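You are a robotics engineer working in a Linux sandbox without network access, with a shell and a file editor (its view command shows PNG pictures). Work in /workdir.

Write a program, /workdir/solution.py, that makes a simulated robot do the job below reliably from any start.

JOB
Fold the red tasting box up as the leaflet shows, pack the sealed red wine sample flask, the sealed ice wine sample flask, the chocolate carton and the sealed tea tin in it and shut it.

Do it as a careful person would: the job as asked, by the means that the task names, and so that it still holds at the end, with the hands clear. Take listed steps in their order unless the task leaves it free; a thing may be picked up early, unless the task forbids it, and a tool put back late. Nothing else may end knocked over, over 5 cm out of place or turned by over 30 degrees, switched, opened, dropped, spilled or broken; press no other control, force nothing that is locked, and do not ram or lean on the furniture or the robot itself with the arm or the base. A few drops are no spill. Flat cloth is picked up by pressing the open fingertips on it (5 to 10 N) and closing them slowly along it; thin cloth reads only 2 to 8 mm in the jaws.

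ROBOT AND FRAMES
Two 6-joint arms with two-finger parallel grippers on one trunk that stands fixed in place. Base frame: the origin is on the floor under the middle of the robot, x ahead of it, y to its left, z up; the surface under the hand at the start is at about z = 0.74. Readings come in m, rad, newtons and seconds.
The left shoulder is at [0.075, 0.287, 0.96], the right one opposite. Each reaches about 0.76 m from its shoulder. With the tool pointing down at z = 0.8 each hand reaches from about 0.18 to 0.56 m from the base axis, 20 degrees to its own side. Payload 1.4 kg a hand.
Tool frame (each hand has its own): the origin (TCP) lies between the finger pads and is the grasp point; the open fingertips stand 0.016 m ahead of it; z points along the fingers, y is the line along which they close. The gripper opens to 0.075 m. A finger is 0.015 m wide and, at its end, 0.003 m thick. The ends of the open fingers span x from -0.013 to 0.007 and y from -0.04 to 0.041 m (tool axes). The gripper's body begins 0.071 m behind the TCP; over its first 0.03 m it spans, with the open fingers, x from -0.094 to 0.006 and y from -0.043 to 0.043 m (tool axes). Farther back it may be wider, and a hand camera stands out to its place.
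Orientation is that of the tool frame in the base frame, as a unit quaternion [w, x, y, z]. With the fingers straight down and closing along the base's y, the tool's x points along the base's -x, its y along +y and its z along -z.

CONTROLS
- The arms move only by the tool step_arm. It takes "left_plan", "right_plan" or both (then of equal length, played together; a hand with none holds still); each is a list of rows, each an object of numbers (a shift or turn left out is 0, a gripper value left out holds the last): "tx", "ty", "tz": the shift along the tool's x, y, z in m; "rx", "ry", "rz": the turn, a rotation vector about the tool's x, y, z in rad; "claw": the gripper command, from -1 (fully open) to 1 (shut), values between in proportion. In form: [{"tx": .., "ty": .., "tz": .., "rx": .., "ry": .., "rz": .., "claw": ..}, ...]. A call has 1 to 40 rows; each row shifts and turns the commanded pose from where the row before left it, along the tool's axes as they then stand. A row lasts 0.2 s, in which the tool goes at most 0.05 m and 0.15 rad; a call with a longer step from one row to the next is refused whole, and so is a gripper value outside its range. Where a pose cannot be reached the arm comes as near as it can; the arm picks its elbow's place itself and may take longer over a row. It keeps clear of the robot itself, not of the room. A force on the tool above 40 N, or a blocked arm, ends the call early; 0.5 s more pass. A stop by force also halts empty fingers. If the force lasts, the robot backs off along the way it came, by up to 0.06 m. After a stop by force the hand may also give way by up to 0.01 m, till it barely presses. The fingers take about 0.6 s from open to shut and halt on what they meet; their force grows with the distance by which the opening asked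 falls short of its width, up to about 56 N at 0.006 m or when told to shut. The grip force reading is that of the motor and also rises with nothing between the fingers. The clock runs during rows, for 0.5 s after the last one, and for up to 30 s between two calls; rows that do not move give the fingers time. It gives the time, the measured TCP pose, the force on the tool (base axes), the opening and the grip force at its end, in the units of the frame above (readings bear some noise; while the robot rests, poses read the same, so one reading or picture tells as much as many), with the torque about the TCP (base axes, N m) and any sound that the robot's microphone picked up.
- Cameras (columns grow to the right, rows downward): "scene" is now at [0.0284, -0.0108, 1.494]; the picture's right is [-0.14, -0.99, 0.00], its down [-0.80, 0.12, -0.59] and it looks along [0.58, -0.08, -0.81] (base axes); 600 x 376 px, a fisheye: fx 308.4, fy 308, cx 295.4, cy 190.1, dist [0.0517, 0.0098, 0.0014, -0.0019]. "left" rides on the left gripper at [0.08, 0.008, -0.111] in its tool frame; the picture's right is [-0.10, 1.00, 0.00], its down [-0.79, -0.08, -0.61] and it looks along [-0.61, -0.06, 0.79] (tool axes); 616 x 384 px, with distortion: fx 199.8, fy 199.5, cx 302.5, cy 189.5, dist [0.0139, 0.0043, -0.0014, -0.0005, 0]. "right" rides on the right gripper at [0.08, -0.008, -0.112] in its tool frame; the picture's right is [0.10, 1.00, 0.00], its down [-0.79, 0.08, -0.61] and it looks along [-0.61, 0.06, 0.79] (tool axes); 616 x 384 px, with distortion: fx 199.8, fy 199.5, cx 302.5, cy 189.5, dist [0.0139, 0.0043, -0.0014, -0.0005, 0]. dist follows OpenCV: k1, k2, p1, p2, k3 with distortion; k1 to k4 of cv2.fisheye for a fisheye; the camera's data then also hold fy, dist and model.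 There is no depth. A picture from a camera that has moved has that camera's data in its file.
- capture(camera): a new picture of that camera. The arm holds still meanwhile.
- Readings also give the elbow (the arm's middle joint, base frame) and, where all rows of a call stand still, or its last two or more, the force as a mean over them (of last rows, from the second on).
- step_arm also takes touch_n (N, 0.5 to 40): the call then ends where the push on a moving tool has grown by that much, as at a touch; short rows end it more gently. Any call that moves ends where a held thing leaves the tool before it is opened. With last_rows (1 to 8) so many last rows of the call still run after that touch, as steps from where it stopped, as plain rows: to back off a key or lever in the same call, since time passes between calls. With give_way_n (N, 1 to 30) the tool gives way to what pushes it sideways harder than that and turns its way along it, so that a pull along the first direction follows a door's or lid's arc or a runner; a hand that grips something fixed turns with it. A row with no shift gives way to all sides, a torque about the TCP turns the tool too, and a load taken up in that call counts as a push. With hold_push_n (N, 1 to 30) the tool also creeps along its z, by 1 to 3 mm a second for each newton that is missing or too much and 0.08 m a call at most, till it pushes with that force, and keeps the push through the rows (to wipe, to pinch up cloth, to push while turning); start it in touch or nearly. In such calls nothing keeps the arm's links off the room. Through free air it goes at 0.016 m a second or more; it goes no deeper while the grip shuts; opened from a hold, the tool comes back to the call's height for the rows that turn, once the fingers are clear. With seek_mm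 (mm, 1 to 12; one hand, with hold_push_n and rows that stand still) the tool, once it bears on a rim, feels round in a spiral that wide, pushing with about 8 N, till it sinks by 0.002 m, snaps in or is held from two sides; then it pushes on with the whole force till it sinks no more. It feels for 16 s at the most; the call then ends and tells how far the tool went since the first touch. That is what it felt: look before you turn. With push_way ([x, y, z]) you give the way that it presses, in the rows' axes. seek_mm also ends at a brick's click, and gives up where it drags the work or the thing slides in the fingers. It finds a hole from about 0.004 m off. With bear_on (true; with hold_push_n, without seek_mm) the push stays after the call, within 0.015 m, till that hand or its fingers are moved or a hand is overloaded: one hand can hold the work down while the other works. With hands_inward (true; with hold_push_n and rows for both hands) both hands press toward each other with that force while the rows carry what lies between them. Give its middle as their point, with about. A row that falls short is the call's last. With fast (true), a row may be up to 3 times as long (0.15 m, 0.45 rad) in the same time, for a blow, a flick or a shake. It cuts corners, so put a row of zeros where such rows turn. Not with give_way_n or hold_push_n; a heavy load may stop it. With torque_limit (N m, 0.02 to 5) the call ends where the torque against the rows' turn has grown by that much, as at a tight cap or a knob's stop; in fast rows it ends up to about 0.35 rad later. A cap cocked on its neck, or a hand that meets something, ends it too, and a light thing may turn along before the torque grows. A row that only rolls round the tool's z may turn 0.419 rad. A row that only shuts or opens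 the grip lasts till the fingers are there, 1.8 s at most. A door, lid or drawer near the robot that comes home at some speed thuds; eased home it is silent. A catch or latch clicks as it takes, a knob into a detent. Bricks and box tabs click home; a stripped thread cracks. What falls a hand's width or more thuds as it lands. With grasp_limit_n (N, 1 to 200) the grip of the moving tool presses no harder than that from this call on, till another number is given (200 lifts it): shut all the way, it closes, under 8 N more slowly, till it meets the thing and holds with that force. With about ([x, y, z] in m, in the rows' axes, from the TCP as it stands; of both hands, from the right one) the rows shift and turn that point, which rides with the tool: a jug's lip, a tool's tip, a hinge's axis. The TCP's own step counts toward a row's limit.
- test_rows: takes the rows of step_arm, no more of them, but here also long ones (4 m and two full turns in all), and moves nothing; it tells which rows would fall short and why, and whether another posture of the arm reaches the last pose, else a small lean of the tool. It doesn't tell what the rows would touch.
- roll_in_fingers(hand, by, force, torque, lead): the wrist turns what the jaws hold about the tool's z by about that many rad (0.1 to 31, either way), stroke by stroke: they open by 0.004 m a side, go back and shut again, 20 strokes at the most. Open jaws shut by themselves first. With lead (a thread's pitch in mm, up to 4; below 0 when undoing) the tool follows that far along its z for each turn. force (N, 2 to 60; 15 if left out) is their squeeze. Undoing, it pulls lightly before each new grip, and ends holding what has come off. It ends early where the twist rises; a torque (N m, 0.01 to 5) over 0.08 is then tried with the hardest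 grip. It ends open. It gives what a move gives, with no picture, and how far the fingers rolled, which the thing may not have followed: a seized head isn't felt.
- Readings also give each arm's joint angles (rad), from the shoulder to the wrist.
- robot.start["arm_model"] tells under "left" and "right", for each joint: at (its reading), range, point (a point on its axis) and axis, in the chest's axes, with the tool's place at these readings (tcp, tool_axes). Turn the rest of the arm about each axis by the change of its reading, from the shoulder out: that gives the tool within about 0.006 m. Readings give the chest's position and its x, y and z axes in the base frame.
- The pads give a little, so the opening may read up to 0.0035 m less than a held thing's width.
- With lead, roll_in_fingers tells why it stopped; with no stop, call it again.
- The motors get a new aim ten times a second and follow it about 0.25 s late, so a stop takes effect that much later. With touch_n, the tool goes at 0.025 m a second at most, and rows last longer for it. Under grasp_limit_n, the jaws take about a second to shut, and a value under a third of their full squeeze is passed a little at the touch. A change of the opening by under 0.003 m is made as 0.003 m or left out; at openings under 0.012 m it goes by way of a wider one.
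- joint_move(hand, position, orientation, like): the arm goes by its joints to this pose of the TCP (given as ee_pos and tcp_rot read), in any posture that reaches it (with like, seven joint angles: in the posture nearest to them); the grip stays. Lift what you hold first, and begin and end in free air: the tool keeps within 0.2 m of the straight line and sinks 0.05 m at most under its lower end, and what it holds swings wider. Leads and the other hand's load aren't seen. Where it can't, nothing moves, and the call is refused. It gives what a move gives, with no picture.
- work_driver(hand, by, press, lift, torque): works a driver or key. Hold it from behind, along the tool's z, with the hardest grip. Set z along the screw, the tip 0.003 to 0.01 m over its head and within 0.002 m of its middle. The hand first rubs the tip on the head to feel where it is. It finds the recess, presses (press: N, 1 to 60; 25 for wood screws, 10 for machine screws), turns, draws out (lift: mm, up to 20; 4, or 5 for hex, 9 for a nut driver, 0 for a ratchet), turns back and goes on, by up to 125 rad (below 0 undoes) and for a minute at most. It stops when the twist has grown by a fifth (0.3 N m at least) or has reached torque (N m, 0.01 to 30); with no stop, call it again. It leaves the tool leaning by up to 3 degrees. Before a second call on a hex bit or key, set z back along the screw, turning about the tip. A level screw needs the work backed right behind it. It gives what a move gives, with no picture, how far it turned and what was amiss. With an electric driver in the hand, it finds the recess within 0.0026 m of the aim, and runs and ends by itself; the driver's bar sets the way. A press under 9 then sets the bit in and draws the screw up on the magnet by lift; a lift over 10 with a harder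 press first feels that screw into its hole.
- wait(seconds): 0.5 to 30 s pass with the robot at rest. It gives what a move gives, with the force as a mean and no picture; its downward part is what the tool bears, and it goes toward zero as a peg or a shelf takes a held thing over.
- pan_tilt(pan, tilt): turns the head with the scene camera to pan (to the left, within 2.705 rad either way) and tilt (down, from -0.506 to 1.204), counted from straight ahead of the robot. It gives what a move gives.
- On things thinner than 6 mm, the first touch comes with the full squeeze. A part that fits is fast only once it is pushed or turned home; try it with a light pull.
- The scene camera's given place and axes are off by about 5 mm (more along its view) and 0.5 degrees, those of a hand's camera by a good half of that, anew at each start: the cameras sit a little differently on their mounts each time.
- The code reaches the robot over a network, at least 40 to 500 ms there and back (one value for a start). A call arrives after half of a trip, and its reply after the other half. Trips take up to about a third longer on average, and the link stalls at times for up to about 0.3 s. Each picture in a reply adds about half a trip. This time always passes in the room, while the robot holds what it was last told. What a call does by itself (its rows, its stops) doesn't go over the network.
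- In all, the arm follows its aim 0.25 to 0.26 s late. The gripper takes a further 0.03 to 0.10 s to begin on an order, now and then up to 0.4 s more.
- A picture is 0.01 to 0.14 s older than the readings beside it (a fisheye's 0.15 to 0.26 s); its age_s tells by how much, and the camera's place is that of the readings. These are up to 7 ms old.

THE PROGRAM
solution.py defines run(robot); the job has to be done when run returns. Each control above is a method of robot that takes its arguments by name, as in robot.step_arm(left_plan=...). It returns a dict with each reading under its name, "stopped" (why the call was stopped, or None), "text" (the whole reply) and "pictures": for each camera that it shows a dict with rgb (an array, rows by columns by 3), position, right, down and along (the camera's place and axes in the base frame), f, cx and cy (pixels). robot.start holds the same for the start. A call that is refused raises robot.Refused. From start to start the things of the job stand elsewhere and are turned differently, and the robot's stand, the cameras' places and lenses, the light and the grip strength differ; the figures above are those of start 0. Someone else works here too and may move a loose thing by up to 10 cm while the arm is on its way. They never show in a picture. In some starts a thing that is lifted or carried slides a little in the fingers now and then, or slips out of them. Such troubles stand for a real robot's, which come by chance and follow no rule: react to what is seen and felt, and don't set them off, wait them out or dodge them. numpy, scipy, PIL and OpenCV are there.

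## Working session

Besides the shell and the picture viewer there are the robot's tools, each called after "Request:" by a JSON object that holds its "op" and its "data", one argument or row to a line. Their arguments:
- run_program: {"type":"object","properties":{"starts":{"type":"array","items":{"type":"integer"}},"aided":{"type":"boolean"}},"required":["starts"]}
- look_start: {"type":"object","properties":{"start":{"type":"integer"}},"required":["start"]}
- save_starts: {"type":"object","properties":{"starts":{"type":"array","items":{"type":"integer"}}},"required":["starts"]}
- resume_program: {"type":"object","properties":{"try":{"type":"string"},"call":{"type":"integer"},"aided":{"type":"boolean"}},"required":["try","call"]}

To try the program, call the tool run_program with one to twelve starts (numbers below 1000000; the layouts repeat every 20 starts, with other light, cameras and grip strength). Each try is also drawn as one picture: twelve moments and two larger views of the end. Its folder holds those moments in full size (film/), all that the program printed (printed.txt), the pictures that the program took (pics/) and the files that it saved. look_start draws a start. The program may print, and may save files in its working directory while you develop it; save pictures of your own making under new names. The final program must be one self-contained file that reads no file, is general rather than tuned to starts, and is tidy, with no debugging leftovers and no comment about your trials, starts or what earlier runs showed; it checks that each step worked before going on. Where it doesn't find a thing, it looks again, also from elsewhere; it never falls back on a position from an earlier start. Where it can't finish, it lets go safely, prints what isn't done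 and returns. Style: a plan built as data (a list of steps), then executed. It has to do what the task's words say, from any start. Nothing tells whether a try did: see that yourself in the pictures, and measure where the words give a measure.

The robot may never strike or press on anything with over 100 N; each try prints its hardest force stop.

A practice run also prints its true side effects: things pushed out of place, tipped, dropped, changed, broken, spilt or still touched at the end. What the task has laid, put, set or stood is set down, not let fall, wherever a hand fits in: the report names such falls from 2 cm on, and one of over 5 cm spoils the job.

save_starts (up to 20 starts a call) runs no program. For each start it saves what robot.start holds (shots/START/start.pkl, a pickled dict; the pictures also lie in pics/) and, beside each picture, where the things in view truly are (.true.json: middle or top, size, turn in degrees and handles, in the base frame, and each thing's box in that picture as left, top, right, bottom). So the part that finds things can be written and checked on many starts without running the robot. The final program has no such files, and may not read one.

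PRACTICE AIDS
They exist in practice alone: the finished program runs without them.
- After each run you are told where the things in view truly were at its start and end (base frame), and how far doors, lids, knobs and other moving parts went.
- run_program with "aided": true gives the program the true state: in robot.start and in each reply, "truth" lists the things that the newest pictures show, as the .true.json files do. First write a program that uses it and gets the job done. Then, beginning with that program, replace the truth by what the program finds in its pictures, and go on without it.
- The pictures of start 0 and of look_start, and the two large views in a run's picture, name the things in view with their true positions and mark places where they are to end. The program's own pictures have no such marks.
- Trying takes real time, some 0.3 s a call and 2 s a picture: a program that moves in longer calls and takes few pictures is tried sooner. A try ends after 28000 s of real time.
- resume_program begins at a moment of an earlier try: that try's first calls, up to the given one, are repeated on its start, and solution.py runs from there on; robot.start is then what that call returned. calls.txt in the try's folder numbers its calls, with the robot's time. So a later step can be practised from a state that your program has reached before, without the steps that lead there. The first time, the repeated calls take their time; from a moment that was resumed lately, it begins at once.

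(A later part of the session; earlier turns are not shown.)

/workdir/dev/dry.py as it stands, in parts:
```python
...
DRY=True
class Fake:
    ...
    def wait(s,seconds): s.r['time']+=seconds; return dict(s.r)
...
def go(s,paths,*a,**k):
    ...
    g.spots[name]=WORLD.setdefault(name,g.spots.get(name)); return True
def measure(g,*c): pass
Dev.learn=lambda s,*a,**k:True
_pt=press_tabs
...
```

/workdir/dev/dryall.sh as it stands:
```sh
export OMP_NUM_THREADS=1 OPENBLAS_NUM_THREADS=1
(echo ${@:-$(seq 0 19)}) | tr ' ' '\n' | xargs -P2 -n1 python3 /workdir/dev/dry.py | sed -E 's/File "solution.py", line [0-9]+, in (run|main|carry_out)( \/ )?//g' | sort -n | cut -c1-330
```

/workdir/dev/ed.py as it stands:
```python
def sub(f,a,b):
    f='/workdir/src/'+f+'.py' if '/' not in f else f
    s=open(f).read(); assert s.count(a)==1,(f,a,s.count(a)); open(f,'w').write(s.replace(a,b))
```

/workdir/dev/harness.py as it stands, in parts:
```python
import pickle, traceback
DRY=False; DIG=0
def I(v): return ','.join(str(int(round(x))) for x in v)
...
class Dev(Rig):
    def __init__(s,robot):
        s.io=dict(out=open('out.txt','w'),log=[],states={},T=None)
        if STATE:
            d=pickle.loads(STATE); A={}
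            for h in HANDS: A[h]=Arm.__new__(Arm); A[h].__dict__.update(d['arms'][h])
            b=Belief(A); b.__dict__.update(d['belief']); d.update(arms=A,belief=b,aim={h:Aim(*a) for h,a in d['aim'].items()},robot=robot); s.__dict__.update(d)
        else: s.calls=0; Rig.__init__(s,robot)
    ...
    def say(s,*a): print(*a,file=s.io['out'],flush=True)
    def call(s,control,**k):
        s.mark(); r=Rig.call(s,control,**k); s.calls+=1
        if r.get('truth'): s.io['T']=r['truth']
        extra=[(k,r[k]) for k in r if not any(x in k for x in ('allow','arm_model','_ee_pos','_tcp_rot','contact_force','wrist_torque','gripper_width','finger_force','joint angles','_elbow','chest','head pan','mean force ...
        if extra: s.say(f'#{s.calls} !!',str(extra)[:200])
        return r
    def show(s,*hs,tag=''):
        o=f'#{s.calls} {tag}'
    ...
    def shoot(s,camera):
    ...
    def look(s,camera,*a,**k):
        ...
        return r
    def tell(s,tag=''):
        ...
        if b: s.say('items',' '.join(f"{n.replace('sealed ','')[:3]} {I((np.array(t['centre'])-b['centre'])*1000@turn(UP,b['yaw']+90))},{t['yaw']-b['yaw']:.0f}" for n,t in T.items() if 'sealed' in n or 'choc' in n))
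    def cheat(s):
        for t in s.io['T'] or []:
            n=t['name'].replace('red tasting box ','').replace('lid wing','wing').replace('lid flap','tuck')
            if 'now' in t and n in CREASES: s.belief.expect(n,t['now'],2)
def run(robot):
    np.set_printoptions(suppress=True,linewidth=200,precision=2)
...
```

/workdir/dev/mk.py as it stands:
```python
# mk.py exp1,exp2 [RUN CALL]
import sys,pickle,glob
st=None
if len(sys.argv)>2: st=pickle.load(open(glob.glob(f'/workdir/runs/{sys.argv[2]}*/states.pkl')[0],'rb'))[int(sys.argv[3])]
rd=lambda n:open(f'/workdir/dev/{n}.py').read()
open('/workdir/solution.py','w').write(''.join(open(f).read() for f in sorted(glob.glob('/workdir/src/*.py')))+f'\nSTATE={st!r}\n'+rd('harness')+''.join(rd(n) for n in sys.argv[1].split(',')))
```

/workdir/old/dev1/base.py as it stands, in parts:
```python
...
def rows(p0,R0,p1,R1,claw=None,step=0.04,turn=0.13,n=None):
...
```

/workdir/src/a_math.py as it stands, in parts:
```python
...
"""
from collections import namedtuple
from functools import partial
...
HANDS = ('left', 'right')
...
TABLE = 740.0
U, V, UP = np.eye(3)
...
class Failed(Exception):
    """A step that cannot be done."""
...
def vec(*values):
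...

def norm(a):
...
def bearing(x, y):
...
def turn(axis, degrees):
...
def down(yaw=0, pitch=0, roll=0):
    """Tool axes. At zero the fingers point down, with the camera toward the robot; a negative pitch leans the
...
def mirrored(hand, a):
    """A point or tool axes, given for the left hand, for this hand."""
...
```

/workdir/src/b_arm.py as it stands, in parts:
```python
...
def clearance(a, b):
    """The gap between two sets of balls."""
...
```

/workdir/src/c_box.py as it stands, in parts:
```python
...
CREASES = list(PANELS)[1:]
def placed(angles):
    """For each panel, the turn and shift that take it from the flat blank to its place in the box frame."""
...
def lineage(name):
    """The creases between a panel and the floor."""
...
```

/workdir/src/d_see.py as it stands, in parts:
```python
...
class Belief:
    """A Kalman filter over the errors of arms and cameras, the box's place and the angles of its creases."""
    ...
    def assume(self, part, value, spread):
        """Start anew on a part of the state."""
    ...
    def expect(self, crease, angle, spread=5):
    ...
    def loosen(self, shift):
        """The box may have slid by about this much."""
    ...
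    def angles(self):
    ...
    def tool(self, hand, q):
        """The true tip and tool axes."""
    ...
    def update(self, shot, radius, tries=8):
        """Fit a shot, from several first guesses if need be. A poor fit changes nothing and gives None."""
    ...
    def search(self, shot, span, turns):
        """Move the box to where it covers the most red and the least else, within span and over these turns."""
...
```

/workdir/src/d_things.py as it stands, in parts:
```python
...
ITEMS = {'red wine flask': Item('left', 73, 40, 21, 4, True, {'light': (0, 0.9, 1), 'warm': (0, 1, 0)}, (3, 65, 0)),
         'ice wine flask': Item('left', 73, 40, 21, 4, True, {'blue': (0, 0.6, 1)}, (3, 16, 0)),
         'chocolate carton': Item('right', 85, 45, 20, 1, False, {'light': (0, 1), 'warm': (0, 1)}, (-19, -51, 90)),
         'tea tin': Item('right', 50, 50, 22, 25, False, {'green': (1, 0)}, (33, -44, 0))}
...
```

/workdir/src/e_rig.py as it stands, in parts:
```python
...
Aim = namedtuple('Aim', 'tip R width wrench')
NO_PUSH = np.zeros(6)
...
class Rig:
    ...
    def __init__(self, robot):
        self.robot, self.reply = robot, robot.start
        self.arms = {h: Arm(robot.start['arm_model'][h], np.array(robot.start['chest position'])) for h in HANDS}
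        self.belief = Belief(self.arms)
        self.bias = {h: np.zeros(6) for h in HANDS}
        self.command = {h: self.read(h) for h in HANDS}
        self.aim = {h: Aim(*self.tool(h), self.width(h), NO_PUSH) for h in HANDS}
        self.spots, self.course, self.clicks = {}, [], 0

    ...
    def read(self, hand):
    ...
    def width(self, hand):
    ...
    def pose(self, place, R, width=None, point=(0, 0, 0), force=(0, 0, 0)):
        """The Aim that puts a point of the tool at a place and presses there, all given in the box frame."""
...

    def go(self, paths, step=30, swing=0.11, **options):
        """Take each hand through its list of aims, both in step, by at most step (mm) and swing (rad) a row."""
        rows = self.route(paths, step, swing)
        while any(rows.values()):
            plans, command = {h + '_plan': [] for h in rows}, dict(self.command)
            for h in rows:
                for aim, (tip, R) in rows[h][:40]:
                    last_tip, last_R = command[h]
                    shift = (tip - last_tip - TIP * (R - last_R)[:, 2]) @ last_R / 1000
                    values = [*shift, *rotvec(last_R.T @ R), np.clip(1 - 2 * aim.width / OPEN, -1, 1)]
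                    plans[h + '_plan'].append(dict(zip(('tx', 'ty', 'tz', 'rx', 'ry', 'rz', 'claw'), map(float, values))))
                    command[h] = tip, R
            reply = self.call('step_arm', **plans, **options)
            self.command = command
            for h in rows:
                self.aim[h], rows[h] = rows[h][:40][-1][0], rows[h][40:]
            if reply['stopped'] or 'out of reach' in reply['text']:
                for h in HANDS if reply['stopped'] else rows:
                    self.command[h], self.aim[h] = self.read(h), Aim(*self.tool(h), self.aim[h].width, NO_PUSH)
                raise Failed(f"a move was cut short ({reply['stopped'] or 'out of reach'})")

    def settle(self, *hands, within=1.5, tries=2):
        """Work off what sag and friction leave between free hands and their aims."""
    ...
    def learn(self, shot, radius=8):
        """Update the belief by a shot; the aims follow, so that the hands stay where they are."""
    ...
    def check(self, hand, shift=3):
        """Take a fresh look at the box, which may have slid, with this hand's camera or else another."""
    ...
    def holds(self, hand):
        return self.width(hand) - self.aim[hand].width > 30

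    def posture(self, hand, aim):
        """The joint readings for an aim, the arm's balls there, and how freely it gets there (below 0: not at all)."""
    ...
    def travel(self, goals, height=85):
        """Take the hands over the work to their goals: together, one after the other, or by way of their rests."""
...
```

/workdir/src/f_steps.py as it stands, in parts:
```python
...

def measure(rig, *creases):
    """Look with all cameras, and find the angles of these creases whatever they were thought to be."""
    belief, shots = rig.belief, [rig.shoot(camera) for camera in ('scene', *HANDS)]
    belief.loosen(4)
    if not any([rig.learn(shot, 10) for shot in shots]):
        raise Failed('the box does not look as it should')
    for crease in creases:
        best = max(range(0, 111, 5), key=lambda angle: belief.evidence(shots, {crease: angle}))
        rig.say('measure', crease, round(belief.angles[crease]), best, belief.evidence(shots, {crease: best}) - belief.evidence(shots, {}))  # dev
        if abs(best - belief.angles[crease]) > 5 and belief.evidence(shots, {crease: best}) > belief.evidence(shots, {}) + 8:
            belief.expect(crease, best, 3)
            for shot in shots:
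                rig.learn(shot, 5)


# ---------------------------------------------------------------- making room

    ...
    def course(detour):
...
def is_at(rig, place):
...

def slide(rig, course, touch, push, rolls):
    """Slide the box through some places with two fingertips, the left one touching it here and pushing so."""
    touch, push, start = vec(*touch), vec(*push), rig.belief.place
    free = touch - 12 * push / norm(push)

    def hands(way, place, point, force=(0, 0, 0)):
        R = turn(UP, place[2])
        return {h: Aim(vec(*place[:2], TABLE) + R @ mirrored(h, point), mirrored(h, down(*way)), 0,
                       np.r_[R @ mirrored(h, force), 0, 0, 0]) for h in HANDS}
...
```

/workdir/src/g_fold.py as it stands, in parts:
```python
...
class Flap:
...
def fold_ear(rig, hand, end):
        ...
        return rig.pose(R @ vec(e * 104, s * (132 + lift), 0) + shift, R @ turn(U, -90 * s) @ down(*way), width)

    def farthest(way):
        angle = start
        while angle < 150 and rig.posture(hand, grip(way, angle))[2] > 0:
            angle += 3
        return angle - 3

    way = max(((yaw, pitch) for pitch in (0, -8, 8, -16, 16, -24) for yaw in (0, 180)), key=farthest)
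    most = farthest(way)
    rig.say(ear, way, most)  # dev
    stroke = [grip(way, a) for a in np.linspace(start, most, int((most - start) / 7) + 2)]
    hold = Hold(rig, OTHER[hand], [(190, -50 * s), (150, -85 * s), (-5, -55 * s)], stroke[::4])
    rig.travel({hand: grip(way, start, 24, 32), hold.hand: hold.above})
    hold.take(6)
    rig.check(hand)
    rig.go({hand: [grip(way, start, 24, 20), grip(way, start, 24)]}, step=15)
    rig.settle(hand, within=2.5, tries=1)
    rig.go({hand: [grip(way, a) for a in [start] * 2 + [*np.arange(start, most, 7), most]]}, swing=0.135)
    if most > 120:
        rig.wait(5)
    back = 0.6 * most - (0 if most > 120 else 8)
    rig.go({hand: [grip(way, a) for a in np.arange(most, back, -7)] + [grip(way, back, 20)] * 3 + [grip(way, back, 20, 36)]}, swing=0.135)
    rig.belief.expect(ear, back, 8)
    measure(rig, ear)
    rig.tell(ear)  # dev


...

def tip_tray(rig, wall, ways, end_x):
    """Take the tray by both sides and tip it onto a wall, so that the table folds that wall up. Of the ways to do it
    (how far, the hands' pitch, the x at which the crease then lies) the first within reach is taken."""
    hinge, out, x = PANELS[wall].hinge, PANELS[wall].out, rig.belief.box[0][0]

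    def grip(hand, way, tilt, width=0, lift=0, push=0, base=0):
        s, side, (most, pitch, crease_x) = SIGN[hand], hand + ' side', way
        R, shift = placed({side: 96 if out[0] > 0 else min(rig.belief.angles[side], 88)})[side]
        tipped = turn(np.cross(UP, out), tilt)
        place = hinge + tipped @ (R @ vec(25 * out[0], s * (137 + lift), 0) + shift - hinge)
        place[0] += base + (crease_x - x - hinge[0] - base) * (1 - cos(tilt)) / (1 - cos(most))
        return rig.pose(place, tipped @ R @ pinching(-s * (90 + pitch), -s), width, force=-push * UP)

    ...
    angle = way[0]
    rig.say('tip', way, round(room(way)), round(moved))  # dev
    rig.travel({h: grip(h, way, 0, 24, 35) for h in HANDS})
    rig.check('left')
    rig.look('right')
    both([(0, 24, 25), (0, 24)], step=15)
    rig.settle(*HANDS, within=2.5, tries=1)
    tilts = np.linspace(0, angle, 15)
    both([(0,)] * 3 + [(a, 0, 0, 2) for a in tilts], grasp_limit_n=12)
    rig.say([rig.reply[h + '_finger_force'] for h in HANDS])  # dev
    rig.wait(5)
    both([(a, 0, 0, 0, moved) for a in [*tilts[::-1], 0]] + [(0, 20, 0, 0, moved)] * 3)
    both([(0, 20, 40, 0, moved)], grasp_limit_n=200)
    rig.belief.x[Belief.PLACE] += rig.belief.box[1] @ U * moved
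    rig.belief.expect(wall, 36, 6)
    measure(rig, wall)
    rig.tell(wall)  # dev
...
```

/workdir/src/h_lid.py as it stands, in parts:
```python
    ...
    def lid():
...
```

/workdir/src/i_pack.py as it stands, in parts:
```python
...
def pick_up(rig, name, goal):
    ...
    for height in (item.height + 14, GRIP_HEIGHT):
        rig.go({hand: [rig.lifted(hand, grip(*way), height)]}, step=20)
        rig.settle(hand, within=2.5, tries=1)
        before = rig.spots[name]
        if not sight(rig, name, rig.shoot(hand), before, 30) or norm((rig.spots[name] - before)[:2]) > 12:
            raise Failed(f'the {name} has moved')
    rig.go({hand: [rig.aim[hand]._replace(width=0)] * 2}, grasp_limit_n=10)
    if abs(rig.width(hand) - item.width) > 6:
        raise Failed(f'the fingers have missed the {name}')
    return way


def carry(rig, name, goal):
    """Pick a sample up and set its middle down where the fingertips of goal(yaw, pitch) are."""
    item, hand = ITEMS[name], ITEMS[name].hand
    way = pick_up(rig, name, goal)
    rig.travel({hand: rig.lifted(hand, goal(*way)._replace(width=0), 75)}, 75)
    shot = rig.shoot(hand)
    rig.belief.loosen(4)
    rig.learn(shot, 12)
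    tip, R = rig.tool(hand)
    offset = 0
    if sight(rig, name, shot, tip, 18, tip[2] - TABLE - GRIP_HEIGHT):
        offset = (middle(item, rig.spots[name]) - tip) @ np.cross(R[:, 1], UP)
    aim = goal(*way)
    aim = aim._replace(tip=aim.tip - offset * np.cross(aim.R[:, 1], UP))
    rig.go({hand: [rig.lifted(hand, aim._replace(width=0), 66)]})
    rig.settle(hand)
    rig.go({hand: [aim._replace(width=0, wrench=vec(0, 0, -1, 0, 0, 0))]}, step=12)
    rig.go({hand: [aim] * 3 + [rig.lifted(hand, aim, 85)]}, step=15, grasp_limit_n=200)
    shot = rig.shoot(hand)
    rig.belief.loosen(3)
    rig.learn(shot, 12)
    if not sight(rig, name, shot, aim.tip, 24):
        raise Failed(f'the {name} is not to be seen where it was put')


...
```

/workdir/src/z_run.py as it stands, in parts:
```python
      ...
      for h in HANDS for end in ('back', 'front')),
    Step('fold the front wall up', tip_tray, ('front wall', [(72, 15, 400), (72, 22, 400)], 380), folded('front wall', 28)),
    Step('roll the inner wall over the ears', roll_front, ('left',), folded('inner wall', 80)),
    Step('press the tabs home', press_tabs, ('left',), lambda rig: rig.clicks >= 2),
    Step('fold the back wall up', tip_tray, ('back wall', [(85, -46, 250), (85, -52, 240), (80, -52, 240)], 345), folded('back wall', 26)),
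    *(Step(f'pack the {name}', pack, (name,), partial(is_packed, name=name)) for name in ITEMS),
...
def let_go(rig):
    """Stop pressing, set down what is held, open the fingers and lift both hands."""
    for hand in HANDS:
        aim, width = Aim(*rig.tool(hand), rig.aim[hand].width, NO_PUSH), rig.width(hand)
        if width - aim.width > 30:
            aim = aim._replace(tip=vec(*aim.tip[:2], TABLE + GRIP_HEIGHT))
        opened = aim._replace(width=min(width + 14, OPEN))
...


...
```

View /workdir/view/a.jpg

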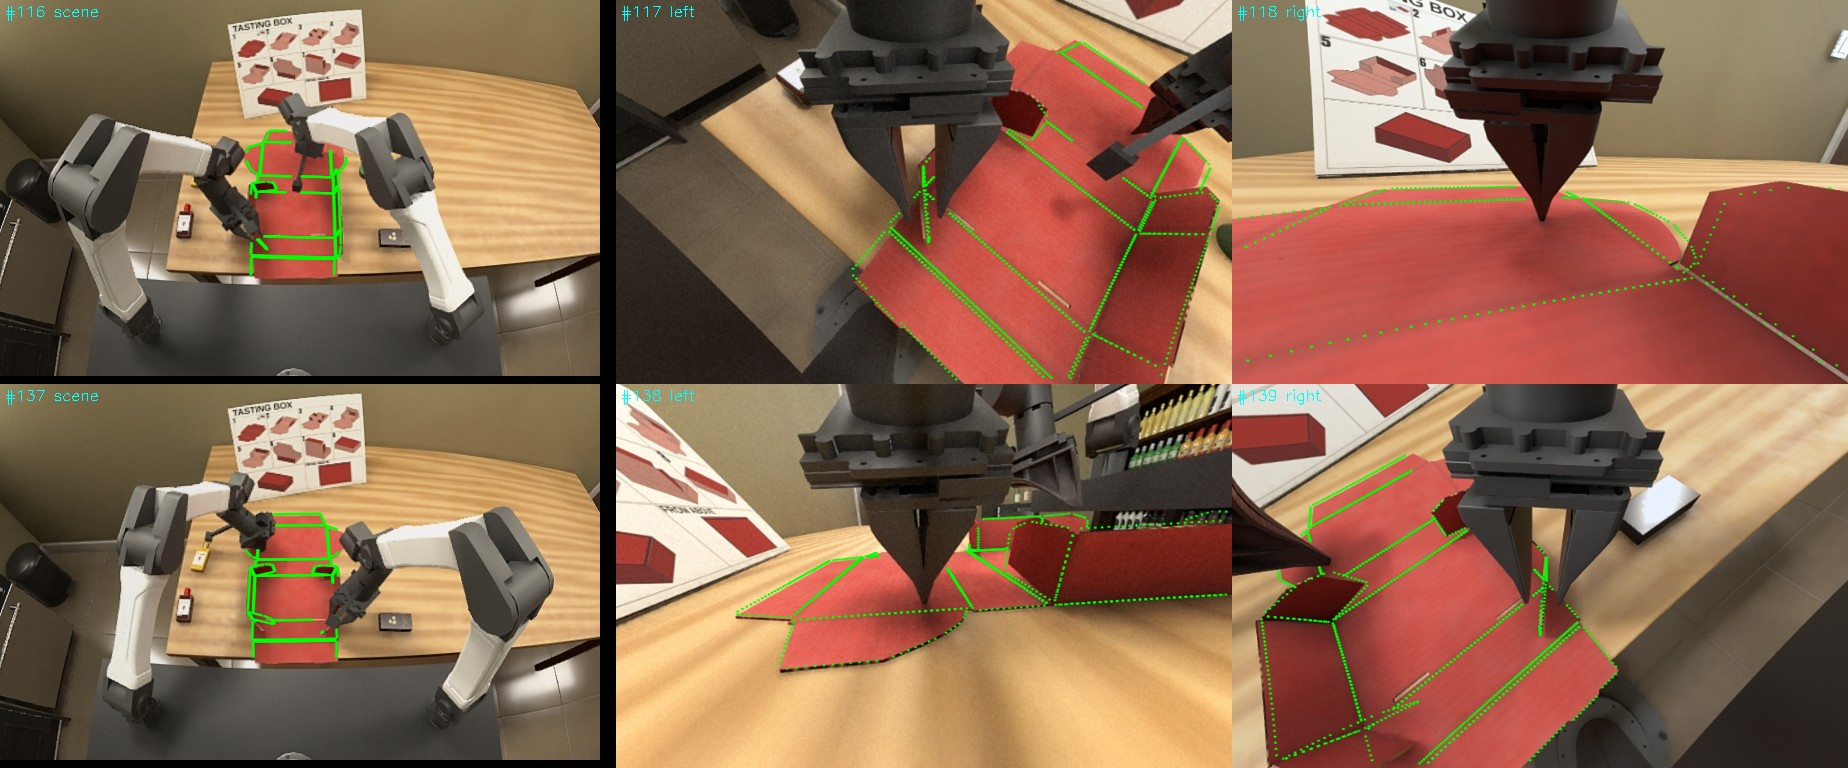

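```bash
cd /workdir; python3 - <<'EOF'
exec(open('dev/ed.py').read())
s=open('src/f_steps.py').read()
a=s.index('def slide(rig'); 
s=s[:a]+'''def slide(rig, course, free, touch, push, roll):
    """Slide the box through some places between two fingertips. The left one comes down at free, goes to touch and
    pushes so; the right one mirrors it."""
    def hands(way, place, point, force=(0, 0, 0)):
        R = turn(UP, place[2])
        return {h: Aim(vec(*place[:2], TABLE) + R @ mirrored(h, point), turn(UP, place[2] / 2) @ mirrored(h, down(*way)), 0,
                       np.r_[R @ mirrored(h, force), 0, 0, 0]) for h in HANDS}

    def room(way):
        postures = [[rig.posture(*pair) for pair in hands(way, place, above).items()] for place in (rig.belief.place, *course)]
        return min(min(left[2], right[2], clearance(left[1], right[1]), 25) for left, right in postures)

    def both(place, *stages):
        rig.go({h: [hands(way, place, *stage)[h] for stage in stages] for h in HANDS}, step=10)

    above = vec(*free) + 24 * UP
    way = max(((yaw, pitch, roll) for yaw in (0, -20, 20, -40) for pitch in (-10, 0, 10, -20, -30)), key=room)
    rig.say('slide', way, round(room(way)))  # dev
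    rig.travel(hands(way, rig.belief.place, above))
    rig.check('left')
    rig.look('right')
    rig.settle(*HANDS, within=2.5, tries=1)
    both(rig.belief.place, (free, push[2] * UP), (touch, push), (touch, push))
    end = course[-1]
    for place, pull in [*((place, 1) for place in course), (end, 1.8), (end, 2.6), (end, 3.4)]:
        aims = hands(way, place, touch, push)
        lags = np.array([aim.tip - rig.tool(h)[0] for h, aim in aims.items()]) * U
        lags += V * np.mean([aim.tip - rig.tool(h)[0] for h, aim in aims.items()], 0)
        if np.abs(lags).max() > 4:
            rig.go({h: [aims[h]._replace(wrench=aims[h].wrench + np.r_[pull * lag / max(norm(lag), 4), 0, 0, 0])]
                    for h, lag in zip(HANDS, lags)}, step=10)
    left, right = (rig.tool(h)[0] for h in HANDS)
    yaw = bearing(*(left - right)[:2]) - 90
    rig.belief.assume(Belief.PLACE, (*((left + right) / 2 - turn(UP, yaw) @ U * touch[0])[:2], yaw), 1)
    both(rig.belief.place, (touch, push), (free,), (vec(*free[:2], 80),))
    rig.check('left', 8)
    rig.look('right')
    rig.tell('slid')  # dev


def slide_blank(rig):
    """Slide the flat box by the notches between its back ears and its wings."""
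    under_way = not is_at(rig, rig.course[0])
    slide(rig, rig.course[1 + under_way:], (136, 146, 0), (125.5, 125, 0), (-0.5, -3, -2), 0)


def slide_tray(rig):
    """Bring the tray to where both hands reach its lid. That pushes its sides out, which makes room for the wings."""
    slide(rig, [vec(340, 0, 0)], (-20, 91, 40), (-20, 103, 40), (0, 3, 0), 3)


'''
a=s.index('def measure(rig'); b=s.index('# ---------------------------------------------------------------- making room')
s=s[:a]+'''def measure(rig, *creases):
    """Look at the box with all cameras, and find the angles of these creases whatever they were thought to be."""
    rig.travel({h: rig.pose(mirrored(h, (-30, 185, 100)), mirrored(h, down(-10, 0)), 0) for h in HANDS}, 100)
    belief, shots = rig.belief, [rig.shoot(camera) for camera in ('scene', *HANDS)]
    belief.loosen(4)
    for crease in {c for name in creases for c in lineage(name)} - set(creases):
        belief.expect(crease, belief.angles[crease], 4)
    rig.measured(creases)  # dev
    if not any([rig.learn(shot, 10) for shot in shots]):
        raise Failed('the box does not look as it should')
    rig.cheat()  # dev


'''+s[b:]
open('src/f_steps.py','w').write(s)
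sub('e_rig','''            for h in rows:
                self.aim[h], rows[h] = rows[h][:40][-1][0], rows[h][40:]
            if reply['stopped'] or 'out of reach' in reply['text']:
                for h in HANDS if reply['stopped'] else rows:
                    self.command[h], self.aim[h] = self.read(h), Aim(*self.tool(h), self.aim[h].width, NO_PUSH)
                raise Failed(f"a move was cut short ({reply['stopped'] or 'out of reach'})")
''','''            stop = re.search(r'row (\\d+)', reply['stopped'] or '')
            done = int(stop[1]) if stop else 40
            for h in rows:
                self.aim[h], rows[h] = rows[h][:done][-1][0], rows[h][done:]
            if reply['stopped'] or 'out of reach' in reply['text']:
                remainder = {h: [self.aim[h]] + [aim for aim, _ in rows.get(h, [])] for h in HANDS}
                for h in HANDS if reply['stopped'] else rows:
                    self.command[h], self.aim[h] = self.read(h), Aim(*self.tool(h), self.aim[h].width, NO_PUSH)
                if self.load or not slips or 'left the tool' not in reply['text']:
                    raise Failed(f"a move was cut short ({reply['stopped'] or 'out of reach'})")
                return self.go(remainder, step + 1, swing + 0.005, slips - 1, **options)
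''')
sub('e_rig','''    def go(self, paths, step=30, swing=0.11, **options):
        """Take each hand through its list of aims, both in step, by at most step (mm) and swing (rad) a row."""''',
'''    def go(self, paths, step=30, swing=0.11, slips=2, **options):
        """Take each hand through its list of aims, both in step, by at most step (mm) and swing (rad) a row.
        It goes on after a few stops for card that slides out from between the fingers."""''')
sub('e_rig',"self.spots, self.course, self.clicks = {}, [], 0","self.spots, self.course, self.clicks, self.load = {}, [], 0, None")
sub('e_rig',"        return self.width(hand) - self.aim[hand].width > 30","        return self.load and ITEMS[self.load].hand == hand")
sub('a_math',"from collections","import re\nfrom collections")
sub('i_pack',"""        raise Failed(f'the fingers have missed the {name}')
""","""        raise Failed(f'the fingers have missed the {name}')
    rig.load = name
""")
sub('i_pack',"""    rig.go({hand: [aim] * 3 + [""","""    rig.load = None
    rig.go({hand: [aim] * 3 + [""")
sub('z_run','''    for hand in HANDS:
        aim, width''','''    rig.load = None
    for hand in HANDS:
        aim, width''')
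sub('g_fold',"grasp_limit_n=12)","grasp_limit_n=squeeze)")
sub('g_fold',"def tip_tray(rig, wall, ways, end_x):","def tip_tray(rig, wall, ways, lean, squeeze, end_x):")
sub('g_fold',"placed({side: 96 if out[0] > 0 else min(rig.belief.angles[side], 88)})[side]","placed({side: rig.belief.angles[side] if width else lean})[side]")
sub('z_run',"(72, 22, 400)], 380)","(72, 22, 400)], 86, 200, 380)")
sub('z_run',"(80, -52, 240)], 345)","(80, -52, 240)], 96, 12, 345)")
sub('g_fold','''    if most > 120:
        rig.wait(5)
    back = 0.6 * most - (0 if most > 120 else 8)
''','''    rig.wait(5)
    back = 0.58 * most
''')
sub('g_fold',"for yaw in (0, 180)), key=farthest)","for yaw in (0, 180)),\n              key=lambda way: farthest(way) - abs(way[1]) / 2)")
sub('dev/harness.py','''    def cheat(s):
        for t in s.io['T'] or []:
            n=t['name'].replace('red tasting box ','').replace('lid wing','wing').replace('lid flap','tuck')
            if 'now' in t and n in CREASES: s.belief.expect(n,t['now'],2)
''','''    def measured(s,creases):
        if not DRY: s.io['log'][-1].update(measure=creases,xm=s.belief.x.copy(),Pm=s.belief.P.copy(),A=dict(s.io['A']))
    def cheat(s):
        for n,(a,c) in s.io['A'].items():
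            if abs(a-s.belief.angles[n])>6 and c>s.calls-4:
                s.say('CHEAT' if CHEAT else 'OFF',n,round(s.belief.angles[n]),round(a))
                if CHEAT: s.belief.expect(n,a,2)
''')
sub('dev/harness.py',"        if r.get('truth'): s.io['T']=r['truth']\n","""        if r.get('truth'): s.io['T']=r['truth']
        for t in r.get('truth') or []:
            n=t['name'].replace('red tasting box ','').replace('lid wing','wing').replace('lid flap','tuck')
            if 'now' in t and n in CREASES: s.io['A'][n]=(t['now'],s.calls)
""")
sub('dev/harness.py',"states={},T=None)","states={},T=None,A={})")
sub('dev/harness.py',"DRY=False; DIG=0","DRY=False; DIG=0; CHEAT=True")
sub('dev/dry.py',"def measure(g,*c): pass\n","")
EOF
python3 dev/mk.py e9; sh dev/dryall.sh 4 13 0 15; grep -h "^slide " /tmp/dry/{4,13,0,15}/out.txt
```

```text
0 course [298. -33.  14.] [322. -46.   7.] [345. -60.   0.] cost 2.2 gaps [15. 32. 57. 66. 79.] 12 sim s 542
4 course [413.  11. -36.] [394. -10. -18.] [375.   0.   0.] cost 0.0 gaps [ 2. 25. 22. 28. 34.] 106 sim s 503
13 course [441. -67.  33.] [408. -58.  16.] [375. -50.   0.] cost 0.5 gaps [ 4. 15. 28. 33. 28.] 96 sim s 509
15 course [419.  36.  30.] [427. -42.  15.] [375.   0.   0.] cost 0.0 gaps [-22.  -4.  29.  32.  33.] 125 sim s 520
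slide (0, -30, 0) 25
slide (20, 0, 3) 25
slide (20, 0, 3) 25
slide (0, -30, 0) 25
slide (20, 0, 3) 25
slide (20, 0, 3) 25
slide (0, -10, 0) 25
slide (20, 0, 3) 25
slide (20, 0, 3) 25
slide (-20, -30, 0) 17
slide (20, 0, 3) 25
slide (20, 0, 3) 25
```

```bash
cd /workdir; ls runs | tail -3; grep -c . solution.py
```

```text
037_start13
037_start4
037_start8
1399
```

Request:
{"op": "run_program", "data": {
  "starts": [15,4,0,13],
  "aided": true
}}

```text
start 15: the program ran to its end; ended at 136 s after 92 calls; force stops 0; side effects: none; picture: runs/038_start15/film.png
truly, at the start (base frame, m): red tasting box middle [0.419, 0.036, 0.741], turned -60.0 degrees; sealed red wine sample flask middle [0.332, 0.222, 0.75], turned -106.0 degrees; red tasting box inside top [0.42, 0.037, 0.742], turned -60.0 degrees; sealed ice wine sample flask middle [0.575, 0.229, 0.752], turned 56.0 degrees; chocolate carton middle [0.321, -0.226, 0.75], turned -74.0 degrees; sealed tea tin middle [0.532, -0.276, 0.751], turned 152.0 degrees; red tasting box inner wall middle [0.291, -0.037, 0.741], turned to -0.0 degrees (shut 90.0, open 0.0); red tasting box right front ear middle [0.405, -0.124, 0.741], turned to -0.0 degrees (shut 90.0, open 0.0); red tasting box wall top middle [0.316, -0.023, 0.741], turned to -0.0 degrees (shut 90.0, open 0.0); red tasting box front wall middle [0.34, -0.009, 0.741], turned to -0.0 degrees (shut 90.0, open 0.0); red tasting box right side middle [0.485, -0.079, 0.741], turned to -0.0 degrees (shut 90.0, open 0.0); red tasting box left front ear middle [0.274, 0.105, 0.741], turned to 0.0 degrees (shut 90.0, open 0.0); red tasting box right back ear middle [0.563, -0.033, 0.741], turned to 0.0 degrees (shut 90.0,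 open 0.0); red tasting box left side middle [0.353, 0.151, 0.741], turned to 0.0 degrees (shut 90.0, open 0.0); red tasting box back wall middle [0.498, 0.081, 0.741], turned to -0.0 degrees (shut 90.0, open 0.0); red tasting box left back ear middle [0.431, 0.195, 0.741], turned to 0.0 degrees (shut 90.0, open 0.0)
truly, at the end (base frame, m): red tasting box middle [0.374, 0.021, 0.741], turned -91.0 degrees; sealed red wine sample flask middle [0.332, 0.227, 0.75], turned -101.0 degrees; red tasting box inside top [0.375, 0.021, 0.742], turned -91.0 degrees; sealed ice wine sample flask middle [0.604, 0.114, 0.752], turned 28.0 degrees; chocolate carton middle [0.32, -0.302, 0.75], turned -73.0 degrees; sealed tea tin middle [0.532, -0.276, 0.751], turned 152.0 degrees; red tasting box left back ear middle [0.467, 0.151, 0.741], turned to -0.0 degrees (shut 90.0, open 0.0); red tasting box right back ear middle [0.461, -0.113, 0.741], turned to -0.0 degrees (shut 90.0, open 0.0); red tasting box left lid wing middle [0.558, 0.139, 0.741], turned to 0.0 degrees (shut 90.0, open 0.0); red tasting box right lid wing middle [0.552, -0.105, 0.741], turned to 0.0 degrees (shut 90.0, open 0.0); red tasting box left side middle [0.378, 0.154, 0.741], turned to 0.0 degrees (shut 90.0, open 0.0); red tasting box right side middle [0.371, -0.111, 0.741], turned to -0.0 degrees (shut 90.0, open 0.0); red tasting box back wall middle [0.465, 0.019, 0.741], turned to -0.0 degrees (shut 90.0, open 0.0); red tasting box lid middle [0.552, 0.017, 0.741], turned to 0.0 degrees (shut 90.0, open 0.0); red tasting box lid flap middle [0.635, 0.015, 0.741], turned to 0.0 degrees (shut 90.0, open 0.0); red tasting box left front ear middle [0.286, 0.156, 0.741], turned to 0.0 degrees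 (shut 90.0, open 0.0)
truly, parts that move: red tasting box inner wall turns from 90 (shut) to 0 (open) degrees: -0 at the start, -0 to -0 on the way, -0 at the end; red tasting box right front ear turns from 90 (shut) to 0 (open) degrees: -0 at the start, -0 to -0 on the way, 0 at the end; red tasting box wall top turns from 90 (shut) to 0 (open) degrees: -0 at the start, -0 to -0 on the way, -0 at the end; red tasting box front wall turns from 90 (shut) to 0 (open) degrees: -0 at the start, -0 to -0 on the way, -0 at the end; red tasting box right side turns from 90 (shut) to 0 (open) degrees: -0 at the start, -0 to -0 on the way, -0 at the end; red tasting box left front ear turns from 90 (shut) to 0 (open) degrees: 0 at the start, 0 to 0 on the way, 0 at the end; red tasting box right back ear turns from 90 (shut) to 0 (open) degrees: 0 at the start, 0 to 0 on the way, -0 at the end; red tasting box left side turns from 90 (shut) to 0 (open) degrees: 0 at the start, 0 to 0 on the way, 0 at the end

start 4: the program ran to its end; ended at 414 s after 219 calls; force stops 0; side effects: none; picture: runs/038_start4/film.png
truly, at the start (base frame, m): red tasting box middle [0.413, 0.011, 0.741], turned -126.0 degrees; sealed red wine sample flask middle [0.3, 0.221, 0.75], turned -103.0 degrees; red tasting box inside top [0.413, 0.01, 0.742], turned -126.0 degrees; sealed ice wine sample flask middle [0.526, 0.22, 0.75], turned 100.0 degrees; chocolate carton middle [0.332, -0.235, 0.75], turned 172.0 degrees; sealed tea tin middle [0.466, -0.278, 0.751], turned 133.0 degrees; red tasting box right back ear middle [0.408, -0.148, 0.741], turned to 0.0 degrees (shut 90.0, open 0.0); red tasting box right side middle [0.335, -0.096, 0.741], turned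 to 0.0 degrees (shut 90.0, open 0.0); red tasting box right lid wing middle [0.487, -0.194, 0.741], turned to 0.0 degrees (shut 90.0, open 0.0); red tasting box inner wall middle [0.294, 0.098, 0.741], turned to -0.0 degrees (shut 90.0, open 0.0); red tasting box right front ear middle [0.261, -0.041, 0.741], turned to -0.0 degrees (shut 90.0, open 0.0); red tasting box wall top middle [0.316, 0.081, 0.741], turned to -0.0 degrees (shut 90.0, open 0.0); red tasting box back wall middle [0.486, -0.042, 0.741], turned to -0.0 degrees (shut 90.0, open 0.0); red tasting box front wall middle [0.339, 0.065, 0.741], turned to -0.0 degrees (shut 90.0, open 0.0); red tasting box lid middle [0.556, -0.094, 0.741], turned to -0.0 degrees (shut 90.0, open 0.0); red tasting box left front ear middle [0.416, 0.171, 0.741], turned to -0.0 degrees (shut 90.0, open 0.0)
truly, at the end (base frame, m): red tasting box middle [0.378, 0.002, 0.741], turned -90.0 degrees; sealed red wine sample flask middle [0.3, 0.221, 0.75], turned -103.0 degrees; red tasting box inside top [0.379, 0.002, 0.742], turned -90.0 degrees; sealed ice wine sample flask middle [0.526, 0.22, 0.75], turned 100.0 degrees; chocolate carton middle [0.332, -0.235, 0.75], turned 172.0 degrees; sealed tea tin middle [0.466, -0.278, 0.751], turned 133.0 degrees; red tasting box wall top middle [0.315, 0.002, 0.794], turned to 73.9 degrees (shut 90.0, open 0.0); red tasting box inner wall middle [0.319, 0.002, 0.769], turned to 103.1 degrees (shut 90.0, open 0.0); red tasting box front wall middle [0.313, 0.002, 0.767], turned to 89.5 degrees (shut 90.0, open 0.0); red tasting box left side middle [0.378, 0.109, 0.767], turned to 88.6 degrees (shut 90.0, open 0.0); red tasting box left back ear middle [0.442, 0.081, 0.767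], turned to 85.6 degrees (shut 90.0, open 0.0); red tasting box right side middle [0.377, -0.104, 0.767], turned to 90.4 degrees (shut 90.0, open 0.0); red tasting box right back ear middle [0.442, -0.076, 0.767], turned to 85.2 degrees (shut 90.0, open 0.0); red tasting box back wall middle [0.468, 0.002, 0.741], turned to -0.1 degrees (shut 90.0, open 0.0); red tasting box lid middle [0.555, 0.001, 0.741], turned to 0.1 degrees (shut 90.0, open 0.0); red tasting box left lid wing middle [0.559, 0.123, 0.741], turned to 0.2 degrees (shut 90.0, open 0.0)
truly, parts that move: red tasting box right back ear turns from 90 (shut) to 0 (open) degrees: 0 at the start, -4.6 to 146.2 on the way, 85.2 at the end; red tasting box right side turns from 90 (shut) to 0 (open) degrees: 0 at the start, 0 to 139.9 on the way, 90.4 at the end; red tasting box right lid wing turns from 90 (shut) to 0 (open) degrees: 0 at the start, 0 to 0.1 on the way, 0.1 at the end; red tasting box inner wall turns from 90 (shut) to 0 (open) degrees: -0 at the start, -0 to 105.6 on the way, 103.1 at the end; red tasting box right front ear turns from 90 (shut) to 0 (open) degrees: -0 at the start, -4.7 to 147.7 on the way, 89.6 at the end; red tasting box wall top turns from 90 (shut) to 0 (open) degrees: -0 at the start, -0 to 100 on the way, 73.9 at the end; red tasting box back wall turns from 90 (shut) to 0 (open) degrees: -0 at the start, -1.6 to 0.6 on the way, -0.1 at the end; red tasting box front wall turns from 90 (shut) to 0 (open) degrees: -0 at the start, -0 to 90.3 on the way, 89.5 at the end

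start 0: the program ran to its end; ended at 145 s after 110 calls; force stops 0; side effects: none; picture: runs/038_start0/film.png
truly, at the start (base frame, m): red tasting box middle [0.298, -0.033, 0.741], turned -76.0 degrees; sealed red wine sample flask middle [0.347, 0.212, 0.75], turned -92.0 degrees; red tasting box inside top [0.299, -0.033, 0.742], turned -76.0 degrees; sealed ice wine sample flask middle [0.459, 0.225, 0.75], turned -176.0 degrees; chocolate carton middle [0.3, -0.279, 0.75], turned -158.0 degrees; sealed tea tin middle [0.535, -0.22, 0.751], turned 14.0 degrees; red tasting box right front ear middle [0.24, -0.183, 0.741], turned to -0.0 degrees (shut 90.0, open 0.0); red tasting box right side middle [0.329, -0.162, 0.741], turned to 0.0 degrees (shut 90.0, open 0.0); red tasting box left side middle [0.267, 0.095, 0.741], turned to 0.0 degrees (shut 90.0, open 0.0); red tasting box left front ear middle [0.178, 0.073, 0.741], turned to -0.0 degrees (shut 90.0, open 0.0); red tasting box right back ear middle [0.416, -0.14, 0.741], turned to 0.0 degrees (shut 90.0, open 0.0); red tasting box front wall middle [0.209, -0.055, 0.741], turned to -0.0 degrees (shut 90.0, open 0.0); red tasting box left back ear middle [0.354, 0.116, 0.741], turned to 0.0 degrees (shut 90.0, open 0.0); red tasting box wall top middle [0.182, -0.061, 0.741], turned to -0.0 degrees (shut 90.0, open 0.0); red tasting box inner wall middle [0.155, -0.068, 0.741], turned to -0.0 degrees (shut 90.0, open 0.0); red tasting box back wall middle [0.386, -0.012, 0.741], turned to -0.0 degrees (shut 90.0, open 0.0)
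truly, at the end (base frame, m): red tasting box middle [0.336, -0.017, 0.741], turned -97.0 degrees; sealed red wine sample flask middle [0.347, 0.212, 0.75], turned -92.0 degrees; red tasting box inside top [0.337, -0.017, 0.742], turned -97.0 degrees; sealed ice wine sample flask middle [0.459, 0.225, 0.75], turned -176.0 degrees; chocolate carton middle [0.306, -0.34, 0.75], turned -159.0 degrees; sealed tea tin middle [0.501, -0.299, 0.751], turned 14.0 degrees; red tasting box left back ear middle [0.44, 0.103, 0.741], turned to -0.0 degrees (shut 90.0, open 0.0); red tasting box right lid wing middle [0.501, -0.159, 0.741], turned to -0.0 degrees (shut 90.0, open 0.0); red tasting box left lid wing middle [0.53, 0.083, 0.741], turned to -0.0 degrees (shut 90.0, open 0.0); red tasting box right back ear middle [0.41, -0.158, 0.741], turned to -0.0 degrees (shut 90.0, open 0.0); red tasting box left side middle [0.351, 0.114, 0.741], turned to 0.0 degrees (shut 90.0, open 0.0); red tasting box back wall middle [0.426, -0.028, 0.741], turned to -0.0 degrees (shut 90.0, open 0.0); red tasting box lid middle [0.512, -0.038, 0.741], turned to 0.0 degrees (shut 90.0, open 0.0); red tasting box right side middle [0.32, -0.148, 0.741], turned to 0.0 degrees (shut 90.0, open 0.0); red tasting box lid flap middle [0.595, -0.047, 0.741], turned to -0.0 degrees (shut 90.0, open 0.0); red tasting box left front ear middle [0.26, 0.124, 0.741], turned to 0.0 degrees (shut 90.0, open 0.0)
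truly, parts that move: red tasting box right front ear turns from 90 (shut) to 0 (open) degrees: -0 at the start, -0 to -0 on the way, 0 at the end; red tasting box right side turns from 90 (shut) to 0 (open) degrees: 0 at the start, 0 to 0 on the way, 0 at the end; red tasting box left side turns from 90 (shut) to 0 (open) degrees: 0 at the start, 0 to 0 on the way, 0 at the end; red tasting box left front ear turns from 90 (shut) to 0 (open) degrees: -0 at the start, -0 to -0 on the way, 0 at the end; red tasting box right back ear turns from 90 (shut) to 0 (open) degrees: 0 at the start, 0 to 0 on the way, -0 at the end; red tasting box front wall turns from 90 (shut) to 0 (open) degrees: -0 at the start, -0 to -0 on the way, -0 at the end; red tasting box left back ear turns from 90 (shut) to 0 (open) degrees: 0 at the start, 0 to 0 on the way, -0 at the end; red tasting box wall top turns from 90 (shut) to 0 (open) degrees: -0 at the start, -0 to -0 on the way, -0 at the end

start 13: the program ran to its end; ended at 74 s after 46 calls; force stops 0; side effects: none; picture: runs/038_start13/film.png
truly, at the start (base frame, m): red tasting box middle [0.441, -0.067, 0.741], turned -57.0 degrees; sealed red wine sample flask middle [0.291, 0.151, 0.75], turned -84.0 degrees; red tasting box inside top [0.442, -0.066, 0.742], turned -57.0 degrees; sealed ice wine sample flask middle [0.463, 0.182, 0.75], turned -120.0 degrees; chocolate carton middle [0.388, -0.386, 0.75], turned -143.0 degrees; sealed tea tin middle [0.483, -0.329, 0.751], turned 63.0 degrees; red tasting box left side middle [0.37, 0.044, 0.741], turned to 0.0 degrees (shut 90.0, open 0.0); red tasting box left front ear middle [0.293, -0.005, 0.741], turned to -0.0 degrees (shut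 90.0, open 0.0); red tasting box left back ear middle [0.446, 0.093, 0.741], turned to 0.0 degrees (shut 90.0, open 0.0); red tasting box inner wall middle [0.318, -0.146, 0.741], turned to -0.0 degrees (shut 90.0, open 0.0); red tasting box left lid wing middle [0.528, 0.134, 0.741], turned to 0.0 degrees (shut 90.0, open 0.0); red tasting box front wall middle [0.365, -0.116, 0.741], turned to -0.0 degrees (shut 90.0, open 0.0); red tasting box wall top middle [0.341, -0.131, 0.741], turned to -0.0 degrees (shut 90.0, open 0.0); red tasting box right front ear middle [0.436, -0.227, 0.741], turned to -0.0 degrees (shut 90.0, open 0.0); red tasting box back wall middle [0.518, -0.018, 0.741], turned to -0.0 degrees (shut 90.0, open 0.0); red tasting box lid middle [0.591, 0.029, 0.741], turned to -0.0 degrees (shut 90.0, open 0.0)
truly, at the end (base frame, m): red tasting box middle [0.441, -0.067, 0.741], turned -57.0 degrees; sealed red wine sample flask middle [0.291, 0.151, 0.75], turned -84.0 degrees; red tasting box inside top [0.442, -0.066, 0.742], turned -57.0 degrees; sealed ice wine sample flask middle [0.463, 0.182, 0.75], turned -120.0 degrees; chocolate carton middle [0.388, -0.386, 0.75], turned -143.0 degrees; sealed tea tin middle [0.483, -0.329, 0.751], turned 63.0 degrees; red tasting box right front ear middle [0.436, -0.227, 0.741], turned to -0.0 degrees (shut 90.0, open 0.0); red tasting box inner wall middle [0.318, -0.146, 0.741], turned to -0.0 degrees (shut 90.0, open 0.0); red tasting box wall top middle [0.341, -0.131, 0.741], turned to -0.0 degrees (shut 90.0, open 0.0); red tasting box front wall middle [0.365, -0.116, 0.741], turned to -0.0 degrees (shut 90.0, open 0.0); red tasting box right side middle [0.513, -0.178, 0.741], turned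 to 0.0 degrees (shut 90.0, open 0.0); red tasting box left back ear middle [0.446, 0.093, 0.741], turned to 0.0 degrees (shut 90.0, open 0.0); red tasting box left lid wing middle [0.528, 0.134, 0.741], turned to 0.0 degrees (shut 90.0, open 0.0); red tasting box left side middle [0.37, 0.044, 0.741], turned to 0.0 degrees (shut 90.0, open 0.0)
truly, parts that move: red tasting box left side turns from 90 (shut) to 0 (open) degrees: 0 at the start, 0 to 0 on the way, 0 at the end; red tasting box left front ear turns from 90 (shut) to 0 (open) degrees: -0 at the start, -0 to -0 on the way, -0 at the end; red tasting box left back ear turns from 90 (shut) to 0 (open) degrees: 0 at the start, 0 to 0 on the way, 0 at the end; red tasting box inner wall turns from 90 (shut) to 0 (open) degrees: -0 at the start, -0 to -0 on the way, -0 at the end; red tasting box left lid wing turns from 90 (shut) to 0 (open) degrees: 0 at the start, 0 to 0 on the way, 0 at the end; red tasting box front wall turns from 90 (shut) to 0 (open) degrees: -0 at the start, -0 to -0 on the way, -0 at the end; red tasting box wall top turns from 90 (shut) to 0 (open) degrees: -0 at the start, -0 to -0 on the way, -0 at the end; red tasting box right front ear turns from 90 (shut) to 0 (open) degrees: -0 at the start, -0 to -0 on the way, -0 at the end
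```

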